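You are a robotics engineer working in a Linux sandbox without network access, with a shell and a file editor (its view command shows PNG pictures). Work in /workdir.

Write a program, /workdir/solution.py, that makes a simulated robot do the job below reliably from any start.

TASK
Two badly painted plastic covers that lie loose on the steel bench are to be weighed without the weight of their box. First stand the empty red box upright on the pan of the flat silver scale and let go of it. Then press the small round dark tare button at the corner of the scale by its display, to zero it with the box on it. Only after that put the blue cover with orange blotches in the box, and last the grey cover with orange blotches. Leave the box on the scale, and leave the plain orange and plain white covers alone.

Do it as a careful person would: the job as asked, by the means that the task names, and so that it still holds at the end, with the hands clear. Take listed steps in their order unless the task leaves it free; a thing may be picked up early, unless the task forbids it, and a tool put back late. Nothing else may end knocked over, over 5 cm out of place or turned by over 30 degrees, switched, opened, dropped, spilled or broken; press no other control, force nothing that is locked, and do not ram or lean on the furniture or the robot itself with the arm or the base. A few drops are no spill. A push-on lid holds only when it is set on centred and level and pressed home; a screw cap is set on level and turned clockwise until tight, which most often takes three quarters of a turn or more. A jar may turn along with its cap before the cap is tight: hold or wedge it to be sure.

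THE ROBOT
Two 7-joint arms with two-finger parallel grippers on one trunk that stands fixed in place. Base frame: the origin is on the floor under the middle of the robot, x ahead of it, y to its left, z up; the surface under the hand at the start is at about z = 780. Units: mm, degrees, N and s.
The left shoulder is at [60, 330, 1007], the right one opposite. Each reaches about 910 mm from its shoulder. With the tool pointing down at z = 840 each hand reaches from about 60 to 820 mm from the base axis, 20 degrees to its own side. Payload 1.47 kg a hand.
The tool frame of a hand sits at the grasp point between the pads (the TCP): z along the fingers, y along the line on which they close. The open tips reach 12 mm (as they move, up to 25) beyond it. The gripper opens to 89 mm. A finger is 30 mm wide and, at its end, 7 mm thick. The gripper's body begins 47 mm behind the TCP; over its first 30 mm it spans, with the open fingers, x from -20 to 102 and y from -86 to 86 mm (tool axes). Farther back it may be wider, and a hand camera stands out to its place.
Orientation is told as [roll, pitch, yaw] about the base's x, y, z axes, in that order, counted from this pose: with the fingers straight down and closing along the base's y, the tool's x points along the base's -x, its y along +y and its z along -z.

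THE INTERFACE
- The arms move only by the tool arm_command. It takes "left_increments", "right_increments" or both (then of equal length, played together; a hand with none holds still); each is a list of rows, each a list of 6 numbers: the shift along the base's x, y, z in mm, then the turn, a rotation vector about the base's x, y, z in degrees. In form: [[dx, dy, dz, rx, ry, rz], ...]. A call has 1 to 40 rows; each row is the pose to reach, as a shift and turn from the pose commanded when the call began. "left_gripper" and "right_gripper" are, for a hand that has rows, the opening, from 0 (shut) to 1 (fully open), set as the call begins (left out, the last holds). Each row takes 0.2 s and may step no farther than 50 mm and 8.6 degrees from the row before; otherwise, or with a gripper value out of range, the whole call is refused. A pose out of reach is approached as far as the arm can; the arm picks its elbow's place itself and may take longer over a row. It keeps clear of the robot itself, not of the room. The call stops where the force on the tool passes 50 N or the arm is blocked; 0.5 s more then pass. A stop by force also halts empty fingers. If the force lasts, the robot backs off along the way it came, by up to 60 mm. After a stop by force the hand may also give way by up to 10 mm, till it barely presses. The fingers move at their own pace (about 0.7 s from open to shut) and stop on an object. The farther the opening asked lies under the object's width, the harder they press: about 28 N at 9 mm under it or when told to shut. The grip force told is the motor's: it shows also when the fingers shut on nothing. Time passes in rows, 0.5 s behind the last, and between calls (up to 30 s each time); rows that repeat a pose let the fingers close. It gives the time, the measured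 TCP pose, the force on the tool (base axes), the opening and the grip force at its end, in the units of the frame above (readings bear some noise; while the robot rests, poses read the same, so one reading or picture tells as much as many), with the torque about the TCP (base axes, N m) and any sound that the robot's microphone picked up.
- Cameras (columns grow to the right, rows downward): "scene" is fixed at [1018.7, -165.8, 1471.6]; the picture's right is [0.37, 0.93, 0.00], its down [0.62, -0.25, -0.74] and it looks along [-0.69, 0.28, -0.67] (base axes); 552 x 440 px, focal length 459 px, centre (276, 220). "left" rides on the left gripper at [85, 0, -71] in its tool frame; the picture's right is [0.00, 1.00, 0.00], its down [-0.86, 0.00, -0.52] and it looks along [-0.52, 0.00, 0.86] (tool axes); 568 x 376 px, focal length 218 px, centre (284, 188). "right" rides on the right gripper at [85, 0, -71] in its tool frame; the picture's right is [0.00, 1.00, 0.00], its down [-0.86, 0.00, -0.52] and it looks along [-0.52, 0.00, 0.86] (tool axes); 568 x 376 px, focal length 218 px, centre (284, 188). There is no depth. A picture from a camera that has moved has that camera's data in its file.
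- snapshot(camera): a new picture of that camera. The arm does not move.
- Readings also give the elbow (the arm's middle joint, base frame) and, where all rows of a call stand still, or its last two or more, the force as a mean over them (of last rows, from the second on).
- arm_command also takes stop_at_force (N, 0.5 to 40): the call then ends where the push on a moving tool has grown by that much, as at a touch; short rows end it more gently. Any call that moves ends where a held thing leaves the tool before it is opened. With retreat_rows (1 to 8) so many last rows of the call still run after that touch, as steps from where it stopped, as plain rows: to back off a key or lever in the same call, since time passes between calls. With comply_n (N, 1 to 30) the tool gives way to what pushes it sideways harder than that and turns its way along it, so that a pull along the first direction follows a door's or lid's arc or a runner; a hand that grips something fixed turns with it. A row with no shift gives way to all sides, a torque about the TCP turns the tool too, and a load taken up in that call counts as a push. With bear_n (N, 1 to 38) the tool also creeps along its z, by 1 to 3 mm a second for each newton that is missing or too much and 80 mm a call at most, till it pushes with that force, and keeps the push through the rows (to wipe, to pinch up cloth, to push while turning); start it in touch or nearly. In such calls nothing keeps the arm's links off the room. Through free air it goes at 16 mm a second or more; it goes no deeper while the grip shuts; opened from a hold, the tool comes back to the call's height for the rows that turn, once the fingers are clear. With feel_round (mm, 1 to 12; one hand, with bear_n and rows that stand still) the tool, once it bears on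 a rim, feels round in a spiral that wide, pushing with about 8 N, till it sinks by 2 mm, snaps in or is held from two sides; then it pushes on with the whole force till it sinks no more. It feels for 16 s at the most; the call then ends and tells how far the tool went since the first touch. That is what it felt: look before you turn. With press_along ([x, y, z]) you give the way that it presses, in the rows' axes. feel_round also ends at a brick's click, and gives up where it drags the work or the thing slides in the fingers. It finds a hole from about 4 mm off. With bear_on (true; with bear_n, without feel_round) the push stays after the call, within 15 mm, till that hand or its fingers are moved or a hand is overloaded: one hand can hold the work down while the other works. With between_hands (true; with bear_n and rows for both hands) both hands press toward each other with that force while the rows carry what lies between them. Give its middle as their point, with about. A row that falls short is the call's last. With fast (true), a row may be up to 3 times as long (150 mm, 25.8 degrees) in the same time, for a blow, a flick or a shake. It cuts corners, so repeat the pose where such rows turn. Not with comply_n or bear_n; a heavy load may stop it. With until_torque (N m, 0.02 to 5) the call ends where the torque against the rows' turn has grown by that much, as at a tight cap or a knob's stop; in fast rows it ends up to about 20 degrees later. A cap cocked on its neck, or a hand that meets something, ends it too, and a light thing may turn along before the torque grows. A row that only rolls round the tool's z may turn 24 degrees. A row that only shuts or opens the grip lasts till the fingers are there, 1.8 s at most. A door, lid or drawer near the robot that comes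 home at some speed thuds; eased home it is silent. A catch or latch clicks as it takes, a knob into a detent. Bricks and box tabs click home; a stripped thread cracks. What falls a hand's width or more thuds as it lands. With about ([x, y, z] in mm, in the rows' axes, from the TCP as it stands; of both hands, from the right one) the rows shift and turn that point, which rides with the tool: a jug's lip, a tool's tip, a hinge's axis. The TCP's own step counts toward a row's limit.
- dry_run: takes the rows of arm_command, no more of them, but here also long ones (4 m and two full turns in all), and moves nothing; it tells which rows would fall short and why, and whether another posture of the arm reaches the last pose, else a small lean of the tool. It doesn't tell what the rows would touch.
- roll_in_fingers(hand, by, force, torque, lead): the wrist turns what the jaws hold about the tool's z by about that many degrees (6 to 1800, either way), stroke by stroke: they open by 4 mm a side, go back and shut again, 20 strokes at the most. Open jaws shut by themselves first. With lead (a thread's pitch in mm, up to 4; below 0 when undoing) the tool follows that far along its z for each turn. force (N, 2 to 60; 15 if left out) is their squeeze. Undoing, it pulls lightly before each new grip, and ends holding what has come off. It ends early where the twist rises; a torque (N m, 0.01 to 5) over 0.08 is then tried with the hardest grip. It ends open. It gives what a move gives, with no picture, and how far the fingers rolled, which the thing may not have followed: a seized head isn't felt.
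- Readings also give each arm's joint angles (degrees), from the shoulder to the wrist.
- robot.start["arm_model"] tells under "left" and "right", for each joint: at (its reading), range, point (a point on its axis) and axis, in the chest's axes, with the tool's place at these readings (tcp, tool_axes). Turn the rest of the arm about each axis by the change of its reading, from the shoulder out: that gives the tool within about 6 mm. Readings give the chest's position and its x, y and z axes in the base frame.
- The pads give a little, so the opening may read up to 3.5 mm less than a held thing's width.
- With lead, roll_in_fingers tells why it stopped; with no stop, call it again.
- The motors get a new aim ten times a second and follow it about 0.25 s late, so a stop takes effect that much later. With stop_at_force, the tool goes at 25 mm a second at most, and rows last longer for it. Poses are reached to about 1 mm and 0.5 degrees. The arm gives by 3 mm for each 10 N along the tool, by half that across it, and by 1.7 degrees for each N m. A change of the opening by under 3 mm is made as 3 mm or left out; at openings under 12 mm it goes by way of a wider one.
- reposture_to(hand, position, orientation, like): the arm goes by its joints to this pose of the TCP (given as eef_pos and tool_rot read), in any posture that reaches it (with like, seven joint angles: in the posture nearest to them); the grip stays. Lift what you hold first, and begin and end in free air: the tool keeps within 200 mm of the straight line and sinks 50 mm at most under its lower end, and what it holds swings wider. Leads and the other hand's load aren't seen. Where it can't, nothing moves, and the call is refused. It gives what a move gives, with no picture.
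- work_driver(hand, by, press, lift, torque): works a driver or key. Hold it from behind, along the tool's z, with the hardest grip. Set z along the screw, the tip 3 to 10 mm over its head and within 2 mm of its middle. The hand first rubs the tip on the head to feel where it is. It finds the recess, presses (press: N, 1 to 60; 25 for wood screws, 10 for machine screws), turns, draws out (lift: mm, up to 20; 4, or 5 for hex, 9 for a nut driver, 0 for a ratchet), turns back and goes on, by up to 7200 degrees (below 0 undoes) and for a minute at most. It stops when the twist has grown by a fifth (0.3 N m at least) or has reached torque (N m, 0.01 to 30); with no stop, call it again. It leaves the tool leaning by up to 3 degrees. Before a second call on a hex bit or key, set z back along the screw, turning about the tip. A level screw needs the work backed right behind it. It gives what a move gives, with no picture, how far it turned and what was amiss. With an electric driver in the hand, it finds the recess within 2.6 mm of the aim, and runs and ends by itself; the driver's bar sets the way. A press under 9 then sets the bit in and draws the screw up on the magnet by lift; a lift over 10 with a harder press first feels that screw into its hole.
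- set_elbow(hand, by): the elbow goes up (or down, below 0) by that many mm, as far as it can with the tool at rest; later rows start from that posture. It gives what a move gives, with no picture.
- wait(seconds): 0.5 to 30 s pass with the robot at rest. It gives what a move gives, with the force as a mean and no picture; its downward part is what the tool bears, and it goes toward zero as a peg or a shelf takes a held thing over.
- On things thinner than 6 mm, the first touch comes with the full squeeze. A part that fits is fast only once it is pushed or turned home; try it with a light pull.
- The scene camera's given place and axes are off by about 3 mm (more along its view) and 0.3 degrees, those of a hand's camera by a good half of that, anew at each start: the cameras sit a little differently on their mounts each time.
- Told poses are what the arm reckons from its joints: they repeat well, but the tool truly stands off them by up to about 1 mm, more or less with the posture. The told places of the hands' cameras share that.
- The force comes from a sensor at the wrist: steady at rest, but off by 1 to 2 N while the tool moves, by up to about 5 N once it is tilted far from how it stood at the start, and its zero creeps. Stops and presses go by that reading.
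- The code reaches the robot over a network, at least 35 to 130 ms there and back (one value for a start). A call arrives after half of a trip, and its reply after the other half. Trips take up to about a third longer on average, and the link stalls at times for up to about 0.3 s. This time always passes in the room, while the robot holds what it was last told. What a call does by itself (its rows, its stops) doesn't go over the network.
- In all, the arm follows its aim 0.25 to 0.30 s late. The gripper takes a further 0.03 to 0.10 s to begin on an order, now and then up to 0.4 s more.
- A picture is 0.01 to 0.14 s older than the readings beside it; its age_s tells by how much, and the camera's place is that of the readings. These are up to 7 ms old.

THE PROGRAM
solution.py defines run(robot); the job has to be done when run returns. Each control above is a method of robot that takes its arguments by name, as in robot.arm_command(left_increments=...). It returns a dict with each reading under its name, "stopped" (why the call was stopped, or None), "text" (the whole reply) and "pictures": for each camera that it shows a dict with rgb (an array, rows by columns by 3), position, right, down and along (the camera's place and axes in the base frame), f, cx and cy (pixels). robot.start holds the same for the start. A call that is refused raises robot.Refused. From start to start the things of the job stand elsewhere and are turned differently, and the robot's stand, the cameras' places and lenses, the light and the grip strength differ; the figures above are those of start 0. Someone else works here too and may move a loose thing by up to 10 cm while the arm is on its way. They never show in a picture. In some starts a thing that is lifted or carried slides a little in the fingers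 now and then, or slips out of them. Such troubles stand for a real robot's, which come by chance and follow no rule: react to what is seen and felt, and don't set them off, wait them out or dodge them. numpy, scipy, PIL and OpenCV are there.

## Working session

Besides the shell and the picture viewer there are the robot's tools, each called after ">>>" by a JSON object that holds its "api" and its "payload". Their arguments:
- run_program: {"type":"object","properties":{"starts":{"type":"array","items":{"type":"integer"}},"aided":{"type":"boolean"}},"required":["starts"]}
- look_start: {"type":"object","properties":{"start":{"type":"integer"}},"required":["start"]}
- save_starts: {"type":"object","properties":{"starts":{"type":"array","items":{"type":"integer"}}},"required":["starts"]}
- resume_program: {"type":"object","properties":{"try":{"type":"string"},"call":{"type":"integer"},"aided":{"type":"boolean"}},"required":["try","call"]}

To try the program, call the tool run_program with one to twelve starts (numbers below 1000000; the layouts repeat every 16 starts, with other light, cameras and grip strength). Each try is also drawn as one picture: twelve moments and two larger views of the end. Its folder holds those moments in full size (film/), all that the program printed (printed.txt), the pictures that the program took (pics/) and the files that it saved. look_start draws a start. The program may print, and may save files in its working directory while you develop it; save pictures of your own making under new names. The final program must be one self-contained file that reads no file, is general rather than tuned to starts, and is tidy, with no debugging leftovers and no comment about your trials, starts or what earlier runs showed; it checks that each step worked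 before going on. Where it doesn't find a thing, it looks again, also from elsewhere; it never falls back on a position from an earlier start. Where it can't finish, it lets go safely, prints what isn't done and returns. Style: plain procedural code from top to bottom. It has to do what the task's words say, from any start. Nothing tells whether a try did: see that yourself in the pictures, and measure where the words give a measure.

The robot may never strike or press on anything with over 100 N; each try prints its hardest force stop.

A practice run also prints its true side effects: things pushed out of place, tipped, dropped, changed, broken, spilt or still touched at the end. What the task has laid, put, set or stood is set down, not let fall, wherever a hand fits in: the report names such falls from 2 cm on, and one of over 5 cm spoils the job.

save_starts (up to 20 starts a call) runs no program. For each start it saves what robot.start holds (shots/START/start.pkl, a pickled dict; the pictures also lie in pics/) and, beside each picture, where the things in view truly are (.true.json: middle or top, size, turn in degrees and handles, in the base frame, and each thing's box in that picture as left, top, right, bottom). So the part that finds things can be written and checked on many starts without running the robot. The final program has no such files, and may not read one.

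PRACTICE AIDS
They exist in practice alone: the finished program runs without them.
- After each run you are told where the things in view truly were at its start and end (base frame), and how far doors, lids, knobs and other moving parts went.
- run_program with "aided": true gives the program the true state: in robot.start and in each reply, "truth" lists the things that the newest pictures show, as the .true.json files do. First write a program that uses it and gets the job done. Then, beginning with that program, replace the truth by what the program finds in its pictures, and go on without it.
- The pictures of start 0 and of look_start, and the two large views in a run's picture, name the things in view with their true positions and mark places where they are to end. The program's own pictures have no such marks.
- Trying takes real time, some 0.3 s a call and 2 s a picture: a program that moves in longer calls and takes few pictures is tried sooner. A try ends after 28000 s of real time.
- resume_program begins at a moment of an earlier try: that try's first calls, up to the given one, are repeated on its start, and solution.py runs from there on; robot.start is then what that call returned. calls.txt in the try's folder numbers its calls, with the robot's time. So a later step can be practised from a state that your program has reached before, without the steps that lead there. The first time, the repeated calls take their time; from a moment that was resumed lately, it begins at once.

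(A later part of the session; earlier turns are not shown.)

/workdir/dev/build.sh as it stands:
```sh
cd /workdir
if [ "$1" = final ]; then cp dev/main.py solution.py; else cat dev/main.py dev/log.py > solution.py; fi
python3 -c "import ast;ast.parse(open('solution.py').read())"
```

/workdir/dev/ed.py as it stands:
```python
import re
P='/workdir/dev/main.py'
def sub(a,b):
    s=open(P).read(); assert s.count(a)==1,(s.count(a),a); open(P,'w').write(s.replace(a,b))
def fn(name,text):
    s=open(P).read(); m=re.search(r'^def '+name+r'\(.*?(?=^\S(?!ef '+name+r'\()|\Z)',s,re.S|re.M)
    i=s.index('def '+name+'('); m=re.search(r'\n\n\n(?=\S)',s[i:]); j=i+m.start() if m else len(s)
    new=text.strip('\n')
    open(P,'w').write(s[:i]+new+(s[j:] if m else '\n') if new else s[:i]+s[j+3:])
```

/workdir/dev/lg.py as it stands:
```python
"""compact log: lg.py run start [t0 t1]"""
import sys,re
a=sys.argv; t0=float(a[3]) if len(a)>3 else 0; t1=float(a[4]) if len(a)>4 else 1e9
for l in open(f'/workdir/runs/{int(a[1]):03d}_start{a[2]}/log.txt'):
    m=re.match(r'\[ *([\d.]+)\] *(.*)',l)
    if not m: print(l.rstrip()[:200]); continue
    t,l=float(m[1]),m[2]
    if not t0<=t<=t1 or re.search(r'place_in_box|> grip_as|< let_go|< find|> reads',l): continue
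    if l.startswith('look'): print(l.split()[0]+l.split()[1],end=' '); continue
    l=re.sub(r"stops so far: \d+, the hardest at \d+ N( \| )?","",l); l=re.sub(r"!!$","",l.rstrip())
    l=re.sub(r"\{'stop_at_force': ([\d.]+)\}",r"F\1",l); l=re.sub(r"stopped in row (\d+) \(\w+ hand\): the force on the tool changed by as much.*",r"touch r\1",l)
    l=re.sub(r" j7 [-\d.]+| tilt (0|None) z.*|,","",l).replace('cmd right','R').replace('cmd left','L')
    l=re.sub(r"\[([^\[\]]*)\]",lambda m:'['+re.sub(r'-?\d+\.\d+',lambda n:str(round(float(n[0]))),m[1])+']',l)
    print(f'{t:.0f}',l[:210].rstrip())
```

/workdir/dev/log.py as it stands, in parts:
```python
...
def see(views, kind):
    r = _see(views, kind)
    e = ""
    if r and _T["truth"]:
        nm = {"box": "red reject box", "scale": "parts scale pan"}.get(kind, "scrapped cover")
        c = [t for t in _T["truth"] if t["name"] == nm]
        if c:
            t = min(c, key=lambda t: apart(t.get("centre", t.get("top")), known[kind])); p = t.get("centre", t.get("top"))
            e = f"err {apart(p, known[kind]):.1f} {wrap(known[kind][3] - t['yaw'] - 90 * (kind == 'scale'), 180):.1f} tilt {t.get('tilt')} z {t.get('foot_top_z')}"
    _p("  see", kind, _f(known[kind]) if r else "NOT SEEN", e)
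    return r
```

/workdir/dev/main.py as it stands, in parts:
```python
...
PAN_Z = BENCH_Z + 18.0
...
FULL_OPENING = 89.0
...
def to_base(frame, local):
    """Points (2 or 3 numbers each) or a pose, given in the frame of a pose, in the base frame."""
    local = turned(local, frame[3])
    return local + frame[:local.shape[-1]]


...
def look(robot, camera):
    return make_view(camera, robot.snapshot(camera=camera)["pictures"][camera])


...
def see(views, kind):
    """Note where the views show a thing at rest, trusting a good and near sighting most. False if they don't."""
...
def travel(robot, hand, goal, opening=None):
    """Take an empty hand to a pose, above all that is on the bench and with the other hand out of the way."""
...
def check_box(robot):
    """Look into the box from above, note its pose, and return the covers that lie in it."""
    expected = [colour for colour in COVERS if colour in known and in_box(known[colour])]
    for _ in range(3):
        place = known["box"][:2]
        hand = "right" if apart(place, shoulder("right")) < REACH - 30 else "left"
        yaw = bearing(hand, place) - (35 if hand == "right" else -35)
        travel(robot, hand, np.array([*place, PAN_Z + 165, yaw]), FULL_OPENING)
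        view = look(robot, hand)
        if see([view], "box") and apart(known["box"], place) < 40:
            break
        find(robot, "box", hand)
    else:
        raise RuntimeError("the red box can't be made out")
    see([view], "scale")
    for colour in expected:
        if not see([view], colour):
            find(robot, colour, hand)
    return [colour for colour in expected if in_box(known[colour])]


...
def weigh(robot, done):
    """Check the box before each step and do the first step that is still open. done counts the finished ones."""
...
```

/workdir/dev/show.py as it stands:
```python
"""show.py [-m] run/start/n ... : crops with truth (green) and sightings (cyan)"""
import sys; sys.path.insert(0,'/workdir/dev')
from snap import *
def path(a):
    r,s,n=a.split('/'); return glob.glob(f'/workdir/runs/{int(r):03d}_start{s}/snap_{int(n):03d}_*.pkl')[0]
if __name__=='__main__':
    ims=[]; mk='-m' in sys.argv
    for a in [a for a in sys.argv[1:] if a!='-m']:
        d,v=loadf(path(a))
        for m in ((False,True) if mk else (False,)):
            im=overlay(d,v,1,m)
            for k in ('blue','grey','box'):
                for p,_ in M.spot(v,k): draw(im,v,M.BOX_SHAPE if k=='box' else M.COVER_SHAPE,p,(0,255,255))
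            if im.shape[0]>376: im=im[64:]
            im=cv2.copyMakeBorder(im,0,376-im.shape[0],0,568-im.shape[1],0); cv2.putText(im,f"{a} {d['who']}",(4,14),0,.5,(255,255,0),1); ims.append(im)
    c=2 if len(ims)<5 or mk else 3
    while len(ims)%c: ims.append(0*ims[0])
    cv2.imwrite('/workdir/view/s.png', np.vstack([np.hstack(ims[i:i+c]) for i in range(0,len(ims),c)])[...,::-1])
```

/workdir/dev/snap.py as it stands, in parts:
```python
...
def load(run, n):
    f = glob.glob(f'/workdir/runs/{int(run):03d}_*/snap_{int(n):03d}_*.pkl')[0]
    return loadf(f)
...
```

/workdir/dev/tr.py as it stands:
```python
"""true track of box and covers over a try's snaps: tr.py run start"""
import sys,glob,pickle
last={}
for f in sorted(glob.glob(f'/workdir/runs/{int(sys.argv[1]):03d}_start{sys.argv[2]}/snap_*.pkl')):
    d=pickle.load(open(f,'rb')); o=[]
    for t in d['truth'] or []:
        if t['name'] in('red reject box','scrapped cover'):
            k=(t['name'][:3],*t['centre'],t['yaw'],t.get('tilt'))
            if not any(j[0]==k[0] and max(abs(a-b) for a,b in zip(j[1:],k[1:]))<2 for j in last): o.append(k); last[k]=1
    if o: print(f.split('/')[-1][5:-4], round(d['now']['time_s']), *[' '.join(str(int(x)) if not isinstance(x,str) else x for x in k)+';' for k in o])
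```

>>> {"api": "run_program", "payload": {"starts": [1,6,7,8,9,10,11,12], "aided": true}}

```text
start 1: the program ran to its end; ended at 130 s after 72 calls; force stops 0; side effects: none; picture: runs/010_start1/film.png
truly, at the start (base frame, mm): red reject box middle [558.0, 53.0, 807.0], turned 178.0 degrees; parts scale pan top [628.0, -140.0, 798.0], turned -90.0 degrees; parts scale tare button middle [524.0, -195.0, 799.0], slid to -0.0 (shut 0.0, open 2.0); scrapped cover middle [477.0, 222.0, 795.0], turned 169.0 degrees; scrapped cover middle [292.0, 24.0, 795.0], turned 84.0 degrees; parts scale middle [610.0, -140.0, 789.0], turned -90.0 degrees; tray ticket middle [550.0, -350.0, 780.0], turned -86.0 degrees; rubber stamp middle [670.0, -310.0, 819.0], turned -90.0 degrees; loose bench cover middle [535.0, 280.0, 795.0], turned -10.0 degrees; zero button middle [809.0, -219.0, 952.0], slid to -0.0 (shut 0.0, open 5.0); marker pen middle [570.0, -480.0, 789.0], turned -20.0 degrees
truly, at the end (base frame, mm): red reject box middle [628.0, -141.0, 825.0], turned -89.0 degrees; parts scale pan top [628.0, -140.0, 798.0], turned -90.0 degrees; parts scale tare button middle [524.0, -195.0, 799.0], slid to -0.0 (shut 0.0, open 2.0); scrapped cover middle [630.0, -164.0, 817.0], turned 161.0 degrees; scrapped cover middle [642.0, -111.0, 817.0], turned 146.0 degrees; tray ticket middle [550.0, -350.0, 780.0], turned -86.0 degrees; marker pen middle [570.0, -480.0, 789.0], turned -20.0 degrees; loose bench cover middle [535.0, 520.0, 795.0], turned -96.0 degrees; masking tape middle [570.0, -610.0, 792.0], turned -90.0 degrees; loose bench cover middle [530.0, 400.0, 795.0], turned -65.0 degrees; rubber stamp middle [670.0, -310.0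, 819.0], turned -90.0 degrees
truly, parts that move: parts scale tare button slides from 0 (shut) to 2 (open) mm: -0 at the start, -0 to 1.5 on the way, -0 at the end; zero button slides from 0 (shut) to 5 (open) mm: -0 at the start, -0 to -0 on the way, -0 at the end; stop button slides from 0 (shut) to 5 (open) mm: -0 at the start, -0 to -0 on the way, -0 at the end; speed dial turns from -90 (shut) to 90 (open) degrees: 0 at the start, 0 to 0 on the way, 0 at the end; start button slides from 0 (shut) to 5 (open) mm: -0 at the start, -0 to -0 on the way, -0 at the end; emergency stop slides from 0 (shut) to 8 (open) mm: 0 at the start, 0 to 0 on the way, 0 at the end; main switch turns from 0 (shut) to 90 (open) degrees: 90 at the start, 90 to 90 on the way, 90 at the end
Done: the box stands on the tared scale with both covers in it.

start 6: the program ran to its end; ended at 176 s after 93 calls; force stops 0; side effects: none; picture: runs/010_start6/film.png
truly, at the start (base frame, mm): red reject box middle [643.0, 66.0, 807.0], turned 92.0 degrees; parts scale pan top [678.0, -140.0, 798.0], turned -90.0 degrees; parts scale tare button middle [574.0, -195.0, 799.0], slid to -0.0 (shut 0.0, open 2.0); scrapped cover middle [483.0, 279.0, 795.0], turned 36.0 degrees; scrapped cover middle [361.0, 228.0, 795.0], turned 165.0 degrees; loose bench cover middle [585.0, 280.0, 795.0], turned -10.0 degrees; loose bench cover middle [580.0, 400.0, 795.0], turned -65.0 degrees; loose bench cover middle [655.0, 330.0, 795.0], turned -85.0 degrees; parts scale middle [660.0, -140.0, 789.0], turned -90.0 degrees; tray ticket middle [600.0, -350.0, 780.0], turned -86.0 degrees; loose bench cover middle [665.0, 440.0, 795.0], turned -104.0 degrees
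truly, at the end (base frame, mm): red reject box middle [678.0, -138.0, 825.0], turned 91.0 degrees; parts scale pan top [678.0, -140.0, 798.0], turned -90.0 degrees; parts scale tare button middle [574.0, -195.0, 799.0], slid to -0.0 (shut 0.0, open 2.0); scrapped cover middle [682.0, -161.0, 817.0], turned 161.0 degrees; scrapped cover middle [684.0, -101.0, 817.0], turned 115.0 degrees; tray ticket middle [600.0, -350.0, 780.0], turned -86.0 degrees; marker pen middle [620.0, -480.0, 789.0], turned -20.0 degrees
truly, parts that move: parts scale tare button slides from 0 (shut) to 2 (open) mm: -0 at the start, -0 to 2 on the way, -0 at the end; stop button slides from 0 (shut) to 5 (open) mm: -0 at the start, -0 to -0 on the way, -0 at the end; speed dial turns from -90 (shut) to 90 (open) degrees: 0 at the start, 0 to 0 on the way, 0 at the end; start button slides from 0 (shut) to 5 (open) mm: -0 at the start, -0 to -0 on the way, -0 at the end; emergency stop slides from 0 (shut) to 8 (open) mm: 0 at the start, 0 to 0 on the way, 0 at the end; main switch turns from 0 (shut) to 90 (open) degrees: 90 at the start, 90 to 90 on the way, 90 at the end
Done: the box stands on the tared scale with both covers in it.

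start 7: the program ran to its end; ended at 132 s after 73 calls; force stops 0; side effects: none; picture: runs/010_start7/film.png
truly, at the start (base frame, mm): red reject box middle [596.0, 26.0, 807.0], turned -122.0 degrees; parts scale pan top [678.0, -190.0, 798.0], turned -90.0 degrees; parts scale tare button middle [574.0, -245.0, 799.0], slid to -0.0 (shut 0.0, open 2.0); scrapped cover middle [419.0, 237.0, 795.0], turned -111.0 degrees; scrapped cover middle [322.0, 164.0, 795.0], turned 132.0 degrees; loose bench cover middle [585.0, 230.0, 795.0], turned -10.0 degrees; loose bench cover middle [580.0, 350.0, 795.0], turned -65.0 degrees; loose bench cover middle [655.0, 280.0, 795.0], turned -85.0 degrees; unpainted cover middle [755.0, 80.0, 799.0], turned -92.0 degrees; loose bench cover middle [665.0, 390.0, 795.0], turned -104.0 degrees; loose bench cover middle [585.0, 470.0, 795.0], turned -96.0 degrees; unpainted cover middle [757.0, 0.0, 799.0], turned -92.0 degrees
truly, at the end (base frame, mm): red reject box middle [677.0, -189.0, 825.0], turned -91.0 degrees; parts scale pan top [678.0, -190.0, 798.0], turned -90.0 degrees; parts scale tare button middle [574.0, -245.0, 799.0], slid to -0.0 (shut 0.0, open 2.0); scrapped cover middle [678.0, -213.0, 817.0], turned -21.0 degrees; scrapped cover middle [691.0, -160.0, 817.0], turned 144.0 degrees; tray ticket middle [600.0, -400.0, 780.0], turned -86.0 degrees; marker pen middle [620.0, -530.0, 789.0], turned -20.0 degrees; loose bench cover middle [585.0, 470.0, 795.0], turned -96.0 degrees
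truly, parts that move: parts scale tare button slides from 0 (shut) to 2 (open) mm: -0 at the start, -0 to 2 on the way, -0 at the end; stop button slides from 0 (shut) to 5 (open) mm: -0 at the start, -0 to -0 on the way, -0 at the end; zero button slides from 0 (shut) to 5 (open) mm: -0 at the start, -0 to -0 on the way, -0 at the end; speed dial turns from -90 (shut) to 90 (open) degrees: 0 at the start, 0 to 0 on the way, 0 at the end; start button slides from 0 (shut) to 5 (open) mm: -0 at the start, -0 to -0 on the way, -0 at the end; emergency stop slides from 0 (shut) to 8 (open) mm: 0 at the start, 0 to 0 on the way, 0 at the end; main switch turns from 0 (shut) to 90 (open) degrees: 90 at the start, 90 to 90 on the way, 90 at the end
Done: the box stands on the tared scale with both covers in it.

start 8: the program ran to its end; ended at 140 s after 73 calls; force stops 0; side effects: none; picture: runs/010_start8/film.png
truly, at the start (base frame, mm): red reject box middle [409.0, 43.0, 807.0], turned 176.0 degrees; parts scale pan top [578.0, -140.0, 798.0], turned -90.0 degrees; parts scale tare button middle [474.0, -195.0, 799.0], slid to -0.0 (shut 0.0, open 2.0); scrapped cover middle [456.0, 218.0, 795.0], turned -161.0 degrees; scrapped cover middle [251.0, 175.0, 795.0], turned 154.0 degrees; loose bench cover middle [485.0, 280.0, 795.0], turned -10.0 degrees; loose bench cover middle [555.0, 330.0, 795.0], turned -85.0 degrees; loose bench cover middle [480.0, 400.0, 795.0], turned -65.0 degrees; parts scale middle [560.0, -140.0, 789.0], turned -90.0 degrees; unpainted cover middle [655.0, 130.0, 799.0], turned -92.0 degrees; loose bench cover middle [565.0, 440.0, 795.0], turned -104.0 degrees; unpainted cover middle [657.0, 50.0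, 799.0], turned -92.0 degrees; yellow blanks box middle [685.0, 90.0, 807.0], turned -90.0 degrees; unpainted cover middle [711.0, 130.0, 799.0], turned -87.0 degrees; tray ticket middle [500.0, -350.0, 780.0], turned -86.0 degrees; loose bench cover middle [485.0, 520.0, 795.0], turned -96.0 degrees
truly, at the end (base frame, mm): red reject box middle [581.0, -138.0, 825.0], turned -89.0 degrees; parts scale pan top [578.0, -140.0, 798.0], turned -90.0 degrees; parts scale tare button middle [474.0, -195.0, 799.0], slid to -0.0 (shut 0.0, open 2.0); scrapped cover middle [586.0, -158.0, 817.0], turned -19.0 degrees; scrapped cover middle [596.0, -105.0, 817.0], turned 161.0 degrees; tray ticket middle [500.0, -350.0, 780.0], turned -86.0 degrees; marker pen middle [520.0, -480.0, 789.0], turned -20.0 degrees; loose bench cover middle [485.0, 520.0, 795.0], turned -96.0 degrees; loose bench cover middle [480.0, 400.0, 795.0], turned -65.0 degrees; masking tape middle [520.0, -610.0, 792.0], turned -90.0 degrees; rubber stamp middle [620.0, -310.0, 819.0], turned -90.0 degrees; loose bench cover middle [560.0, 550.0, 795.0], turned -82.0 degrees; ink pad middle [675.0, -418.0, 788.0], turned -90.0 degrees; loose bench cover middle [565.0, 440.0, 795.0], turned -104.0 degrees; parts scale middle [560.0, -140.0, 789.0], turned -90.0 degrees; loose bench cover middle [485.0, 280.0, 795.0], turned -10.0 degrees
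truly, parts that move: parts scale tare button slides from 0 (shut) to 2 (open) mm: -0 at the start, -0 to 2 on the way, -0 at the end; zero button slides from 0 (shut) to 5 (open) mm: -0 at the start, -0 to -0 on the way, -0 at the end; start button slides from 0 (shut) to 5 (open) mm: -0 at the start, -0 to -0 on the way, -0 at the end; stop button slides from 0 (shut) to 5 (open) mm: -0 at the start, -0 to -0 on the way, -0 at the end; speed dial turns from -90 (shut) to 90 (open) degrees: 0 at the start, 0 to 0 on the way, 0 at the end; emergency stop slides from 0 (shut) to 8 (open) mm: 0 at the start, 0 to 0 on the way, 0 at the end; main switch turns from 0 (shut) to 90 (open) degrees: 90 at the start, 90 to 90 on the way, 90 at the end
Done: the box stands on the tared scale with both covers in it.

start 9: the program ran to its end; ended at 173 s after 91 calls; force stops 0; side effects: none; picture: runs/010_start9/film.png
truly, at the start (base frame, mm): red reject box middle [435.0, 124.0, 807.0], turned 26.0 degrees; parts scale pan top [628.0, -90.0, 798.0], turned -90.0 degrees; parts scale tare button middle [524.0, -145.0, 799.0], slid to -0.0 (shut 0.0, open 2.0); scrapped cover middle [417.0, 286.0, 795.0], turned -52.0 degrees; scrapped cover middle [292.0, 263.0, 795.0], turned 154.0 degrees; parts scale middle [610.0, -90.0, 789.0], turned -90.0 degrees; loose bench cover middle [535.0, 330.0, 795.0], turned -10.0 degrees
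truly, at the end (base frame, mm): red reject box middle [629.0, -89.0, 825.0], turned 91.0 degrees; parts scale pan top [628.0, -90.0, 798.0], turned -90.0 degrees; parts scale tare button middle [524.0, -145.0, 799.0], slid to -0.0 (shut 0.0, open 2.0); scrapped cover middle [633.0, -110.0, 817.0], turned -19.0 degrees; scrapped cover middle [643.0, -55.0, 817.0], turned 146.0 degrees; marker pen middle [570.0, -430.0, 789.0], turned -20.0 degrees; tray ticket middle [550.0, -300.0, 780.0], turned -86.0 degrees; masking tape middle [570.0, -560.0, 792.0], turned -90.0 degrees; loose bench cover middle [530.0, 450.0, 795.0], turned -65.0 degrees; loose bench cover middle [535.0, 570.0, 795.0], turned -96.0 degrees
truly, parts that move: parts scale tare button slides from 0 (shut) to 2 (open) mm: -0 at the start, -0 to 2 on the way, -0 at the end; stop button slides from 0 (shut) to 5 (open) mm: -0 at the start, -0 to -0 on the way, -0 at the end; zero button slides from 0 (shut) to 5 (open) mm: -0 at the start, -0 to -0 on the way, -0 at the end; speed dial turns from -90 (shut) to 90 (open) degrees: 0 at the start, 0 to 0 on the way, 0 at the end; start button slides from 0 (shut) to 5 (open) mm: -0 at the start, -0 to -0 on the way, -0 at the end; emergency stop slides from 0 (shut) to 8 (open) mm: 0 at the start, 0 to 0 on the way, 0 at the end; main switch turns from 0 (shut) to 90 (open) degrees: 90 at the start, 90 to 90 on the way, 90 at the end
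Done: the box stands on the tared scale with both covers in it.

start 10: the program ran to its end; ended at 137 s after 72 calls; force stops 0; side effects: none; picture: runs/010_start10/film.png
truly, at the start (base frame, mm): red reject box middle [434.0, 43.0, 807.0], turned 24.0 degrees; parts scale pan top [578.0, -190.0, 798.0], turned -90.0 degrees; parts scale tare button middle [474.0, -245.0, 799.0], slid to -0.0 (shut 0.0, open 2.0); scrapped cover middle [394.0, 190.0, 795.0], turned -174.0 degrees; scrapped cover middle [274.0, 111.0, 795.0], turned -32.0 degrees; parts scale middle [560.0, -190.0, 789.0], turned -90.0 degrees; loose bench cover middle [485.0, 230.0, 795.0], turned -10.0 degrees; zero button middle [759.0, -269.0, 952.0], slid to -0.0 (shut 0.0, open 5.0); tray ticket middle [500.0, -400.0, 780.0], turned -86.0 degrees; rubber stamp middle [620.0, -360.0, 819.0], turned -90.0 degrees; stop button middle [759.0, -211.0, 891.0], slid to -0.0 (shut 0.0, open 5.0); start button middle [760.0, -154.0, 891.0], slid to -0.0 (shut 0.0, open 5.0); loose bench cover middle [555.0, 280.0, 795.0], turned -85.0 degrees; speed dial middle [755.0, -279.0, 873.0], turned to 0.0 degrees (shut -90.0, open 90.0); loose bench cover middle [480.0, 350.0, 795.0], turned -65.0 degrees; unpainted cover middle [657.0, 0.0, 799.0], turned -92.0 degrees
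truly, at the end (base frame, mm): red reject box middle [579.0, -186.0, 825.0], turned 91.0 degrees; parts scale pan top [578.0, -190.0, 798.0], turned -90.0 degrees; parts scale tare button middle [474.0, -245.0, 799.0], slid to -0.0 (shut 0.0, open 2.0); scrapped cover middle [585.0, -213.0, 817.0], turned -19.0 degrees; scrapped cover middle [596.0, -158.0, 817.0], turned -34.0 degrees; tray ticket middle [500.0, -400.0, 780.0], turned -86.0 degrees; marker pen middle [520.0, -530.0, 789.0], turned -20.0 degrees; loose bench cover middle [485.0, 470.0, 795.0], turned -96.0 degrees; rubber stamp middle [620.0, -360.0, 819.0], turned -90.0 degrees; loose bench cover middle [480.0, 350.0, 795.0], turned -65.0 degrees; parts scale middle [560.0, -190.0, 789.0], turned -90.0 degrees; masking tape middle [520.0, -660.0, 792.0], turned -90.0 degrees; loose bench cover middle [560.0, 500.0, 795.0], turned -82.0 degrees; ink pad middle [675.0, -468.0, 788.0], turned -90.0 degrees; loose bench cover middle [565.0, 390.0, 795.0], turned -104.0 degrees
truly, parts that move: parts scale tare button slides from 0 (shut) to 2 (open) mm: -0 at the start, -0 to 2 on the way, -0 at the end; zero button slides from 0 (shut) to 5 (open) mm: -0 at the start, -0 to -0 on the way, -0 at the end; stop button slides from 0 (shut) to 5 (open) mm: -0 at the start, -0 to -0 on the way, -0 at the end; start button slides from 0 (shut) to 5 (open) mm: -0 at the start, -0 to -0 on the way, -0 at the end; speed dial turns from -90 (shut) to 90 (open) degrees: 0 at the start, 0 to 0 on the way, 0 at the end; emergency stop slides from 0 (shut) to 8 (open) mm: 0 at the start, 0 to 0 on the way, 0 at the end; main switch turns from 0 (shut) to 90 (open) degrees: 90 at the start, 90 to 90 on the way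, 90 at the end
Done: the box stands on the tared scale with both covers in it.

start 11: the program ran to its end; ended at 129 s after 72 calls; force stops 0; side effects: none; picture: runs/010_start11/film.png
truly, at the start (base frame, mm): red reject box middle [489.0, 119.0, 807.0], turned 169.0 degrees; parts scale pan top [578.0, -140.0, 798.0], turned -90.0 degrees; parts scale tare button middle [474.0, -195.0, 799.0], slid to -0.0 (shut 0.0, open 2.0); scrapped cover middle [418.0, 250.0, 795.0], turned -95.0 degrees; scrapped cover middle [248.0, 151.0, 795.0], turned 135.0 degrees; loose bench cover middle [485.0, 280.0, 795.0], turned -10.0 degrees; parts scale middle [560.0, -140.0, 789.0], turned -90.0 degrees; loose bench cover middle [480.0, 400.0, 795.0], turned -65.0 degrees; loose bench cover middle [555.0, 330.0, 795.0], turned -85.0 degrees; loose bench cover middle [565.0, 440.0, 795.0], turned -104.0 degrees; loose bench cover middle [485.0, 520.0, 795.0], turned -96.0 degrees; tray ticket middle [500.0, -350.0, 780.0], turned -86.0 degrees; unpainted cover middle [657.0, 50.0, 799.0], turned -92.0 degrees; zero button middle [760.0, -219.0, 952.0], slid to -0.0 (shut 0.0, open 5.0); start button middle [760.0, -104.0, 891.0], slid to -0.0 (shut 0.0, open 5.0); rubber stamp middle [620.0, -310.0, 819.0], turned -90.0 degrees
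truly, at the end (base frame, mm): red reject box middle [578.0, -136.0, 825.0], turned 91.0 degrees; parts scale pan top [578.0, -140.0, 798.0], turned -90.0 degrees; parts scale tare button middle [474.0, -195.0, 799.0], slid to -0.0 (shut 0.0, open 2.0); scrapped cover middle [581.0, -159.0, 817.0], turned -19.0 degrees; scrapped cover middle [585.0, -100.0, 817.0], turned 116.0 degrees; tray ticket middle [500.0, -350.0, 780.0], turned -86.0 degrees; marker pen middle [520.0, -480.0, 789.0], turned -20.0 degrees; loose bench cover middle [485.0, 520.0, 795.0], turned -96.0 degrees; loose bench cover middle [480.0, 400.0, 795.0], turned -65.0 degrees; masking tape middle [520.0, -610.0, 792.0], turned -90.0 degrees; rubber stamp middle [620.0, -310.0, 819.0], turned -90.0 degrees; loose bench cover middle [560.0, 550.0, 795.0], turned -82.0 degrees; ink pad middle [675.0, -418.0, 788.0], turned -90.0 degrees; loose bench cover middle [565.0, 440.0, 795.0], turned -104.0 degrees; parts scale middle [560.0, -140.0, 789.0], turned -90.0 degrees; loose bench cover middle [485.0, 280.0, 795.0], turned -10.0 degrees
truly, parts that move: parts scale tare button slides from 0 (shut) to 2 (open) mm: -0 at the start, -0 to 2 on the way, -0 at the end; zero button slides from 0 (shut) to 5 (open) mm: -0 at the start, -0 to -0 on the way, -0 at the end; start button slides from 0 (shut) to 5 (open) mm: -0 at the start, -0 to -0 on the way, -0 at the end; stop button slides from 0 (shut) to 5 (open) mm: -0 at the start, -0 to -0 on the way, -0 at the end; speed dial turns from -90 (shut) to 90 (open) degrees: 0 at the start, 0 to 0 on the way, 0 at the end; emergency stop slides from 0 (shut) to 8 (open) mm: 0 at the start, 0 to 0 on the way, 0 at the end; main switch turns from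 0 (shut) to 90 (open) degrees: 90 at the start, 90 to 90 on the way, 90 at the end
Done: the box stands on the tared scale with both covers in it.

start 12: the program ran to its end; ended at 159 s after 91 calls; force stops 0; side effects: none; picture: runs/010_start12/film.png
truly, at the start (base frame, mm): red reject box middle [500.0, 70.0, 807.0], turned -90.0 degrees; parts scale pan top [628.0, -140.0, 798.0], turned -90.0 degrees; parts scale tare button middle [524.0, -195.0, 799.0], slid to -0.0 (shut 0.0, open 2.0); scrapped cover middle [460.0, 239.0, 795.0], turned 83.0 degrees; scrapped cover middle [258.0, 109.0, 795.0], turned 68.0 degrees; loose bench cover middle [535.0, 280.0, 795.0], turned -10.0 degrees; loose bench cover middle [530.0, 400.0, 795.0], turned -65.0 degrees; loose bench cover middle [605.0, 330.0, 795.0], turned -85.0 degrees; parts scale middle [610.0, -140.0, 789.0], turned -90.0 degrees; loose bench cover middle [615.0, 440.0, 795.0], turned -104.0 degrees; tray ticket middle [550.0, -350.0, 780.0], turned -86.0 degrees; loose bench cover middle [535.0, 520.0, 795.0], turned -96.0 degrees; unpainted cover middle [705.0, 130.0, 799.0], turned -92.0 degrees; rubber stamp middle [670.0, -310.0, 819.0], turned -90.0 degrees; unpainted cover middle [707.0, 50.0, 799.0], turned -92.0 degrees
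truly, at the end (base frame, mm): red reject box middle [627.0, -139.0, 825.0], turned -90.0 degrees; parts scale pan top [628.0, -140.0, 798.0], turned -90.0 degrees; parts scale tare button middle [524.0, -195.0, 799.0], slid to -0.0 (shut 0.0, open 2.0); scrapped cover middle [630.0, -164.0, 817.0], turned 160.0 degrees; scrapped cover middle [642.0, -110.0, 817.0], turned 145.0 degrees; tray ticket middle [550.0, -350.0, 780.0], turned -86.0 degrees; marker pen middle [570.0, -480.0, 789.0], turned -20.0 degrees; loose bench cover middle [535.0, 520.0, 795.0], turned -96.0 degrees; loose bench cover middle [530.0, 400.0, 795.0], turned -65.0 degrees; masking tape middle [570.0, -610.0, 792.0], turned -90.0 degrees; rubber stamp middle [670.0, -310.0, 819.0], turned -90.0 degrees
truly, parts that move: parts scale tare button slides from 0 (shut) to 2 (open) mm: -0 at the start, -0 to 2 on the way, -0 at the end; stop button slides from 0 (shut) to 5 (open) mm: -0 at the start, -0 to -0 on the way, -0 at the end; zero button slides from 0 (shut) to 5 (open) mm: -0 at the start, -0 to -0 on the way, -0 at the end; speed dial turns from -90 (shut) to 90 (open) degrees: 0 at the start, 0 to 0 on the way, 0 at the end; start button slides from 0 (shut) to 5 (open) mm: -0 at the start, -0 to -0 on the way, -0 at the end; emergency stop slides from 0 (shut) to 8 (open) mm: 0 at the start, 0 to 0 on the way, 0 at the end; main switch turns from 0 (shut) to 90 (open) degrees: 90 at the start, 90 to 90 on the way, 90 at the end
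Done: the box stands on the tared scale with both covers in it.
```

```bash
cd /workdir; cat > dev/sm.py <<'E'
"""summary of unusual events in runs: sm.py run.."""
import sys,glob,re,pickle,numpy as np
for run in sys.argv[1:]:
  for d in sorted(glob.glob(f'/workdir/runs/{int(run):03d}_start*'),key=lambda s:int(s.split('start')[-1])):
    ev=[]; 
    for l in open(d+'/log.txt'):
        m=re.match(r'\[ *([\d.]+)\] *(.*)',l)
        if not m: continue
        t,l=round(float(m[1])),m[2]
        if l.startswith('< pick_up None'): ev.append(f'{t}:pickfail')
        if l.startswith('> put_down'): ev.append(f'{t}:'+l[2:])
        if l.startswith('> set_aside'): ev.append(f'{t}:aside '+' '.join(l.split()[2:4]))
        if 'NOT SEEN' in l: ev.append(f'{t}:no-'+l.split()[1])
        if l.startswith('< reads_zero False'): ev.append(f'{t}:notzero')
        if l.startswith('< tare False'): ev.append(f'{t}:tarefail')
        e=re.search(r'see (\w+) .* err ([\d.]+) ([-\d.]+)',l)
        if e and (float(e[2])>9 or abs(float(e[3]))>7): ev.append(f'{t}:err-{e[1]} {e[2]}/{e[3]}')
        if '!!' in l:
            x=l.split('!!')[1]; x=re.sub(r"stops so far: \d+, the hardest at \d+ N( \| )?|heard: click( \| )?|stopped in row \d+ \(\w+ hand\): the force on the tool changed by as much.*","",x).strip()
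            if x: ev.append(f'{t}:"{x[:130]}"')
    # things that jump while the hand is shut on nothing / is elsewhere
    last={}
    for f in sorted(glob.glob(d+'/snap_*.pkl')):
        s=pickle.load(open(f,'rb')); n=s['now']
        for t in s['truth'] or []:
            if t['name'] in('red reject box','scrapped cover','parts scale') and t.get('tilt',0)>6: ev.append(f"{round(n['time_s'])}:tilt {t['name'][:3]} {t['tilt']}")
    print(d.split('/')[-1],'|',', '.join(dict.fromkeys(ev)))
E
python3 dev/sm.py 10
```

```text
010_start1 | 41:no-scale, 59:no-scale, 93:no-scale, 126:no-scale
010_start6 | 36:no-scale, 55:no-scale, 55:aside left blue, 134:no-scale, 172:no-scale
010_start7 | 38:no-scale, 56:no-scale, 92:no-scale, 128:no-scale
010_start8 | 41:no-scale, 60:no-scale, 100:no-scale, 136:no-scale
010_start9 | 40:no-scale, 59:no-scale, 59:aside left blue, 132:no-scale, 169:no-scale
010_start10 | 
010_start11 | 89:no-scale, 125:no-scale
010_start12 | 52:aside left blue, 155:no-scale
```

```bash
cd /workdir; cat > /tmp/e.py <<'E'
import sys; sys.path.insert(0,'dev')
from ed import *
sub('''        travel(robot, hand, np.array([*place, PAN_Z + 165, yaw]), FULL_OPENING)
        view = look(robot, hand)
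        if see([view], "box")''','''        travel(robot, hand, to_base(np.array([*place, PAN_Z, yaw]), [-25, 0, 165, 0]), FULL_OPENING)
        view = look(robot, hand)
        if see([view], "box")''')
E
python3 /tmp/e.py; sh dev/build.sh
```

```text
(no output)
```

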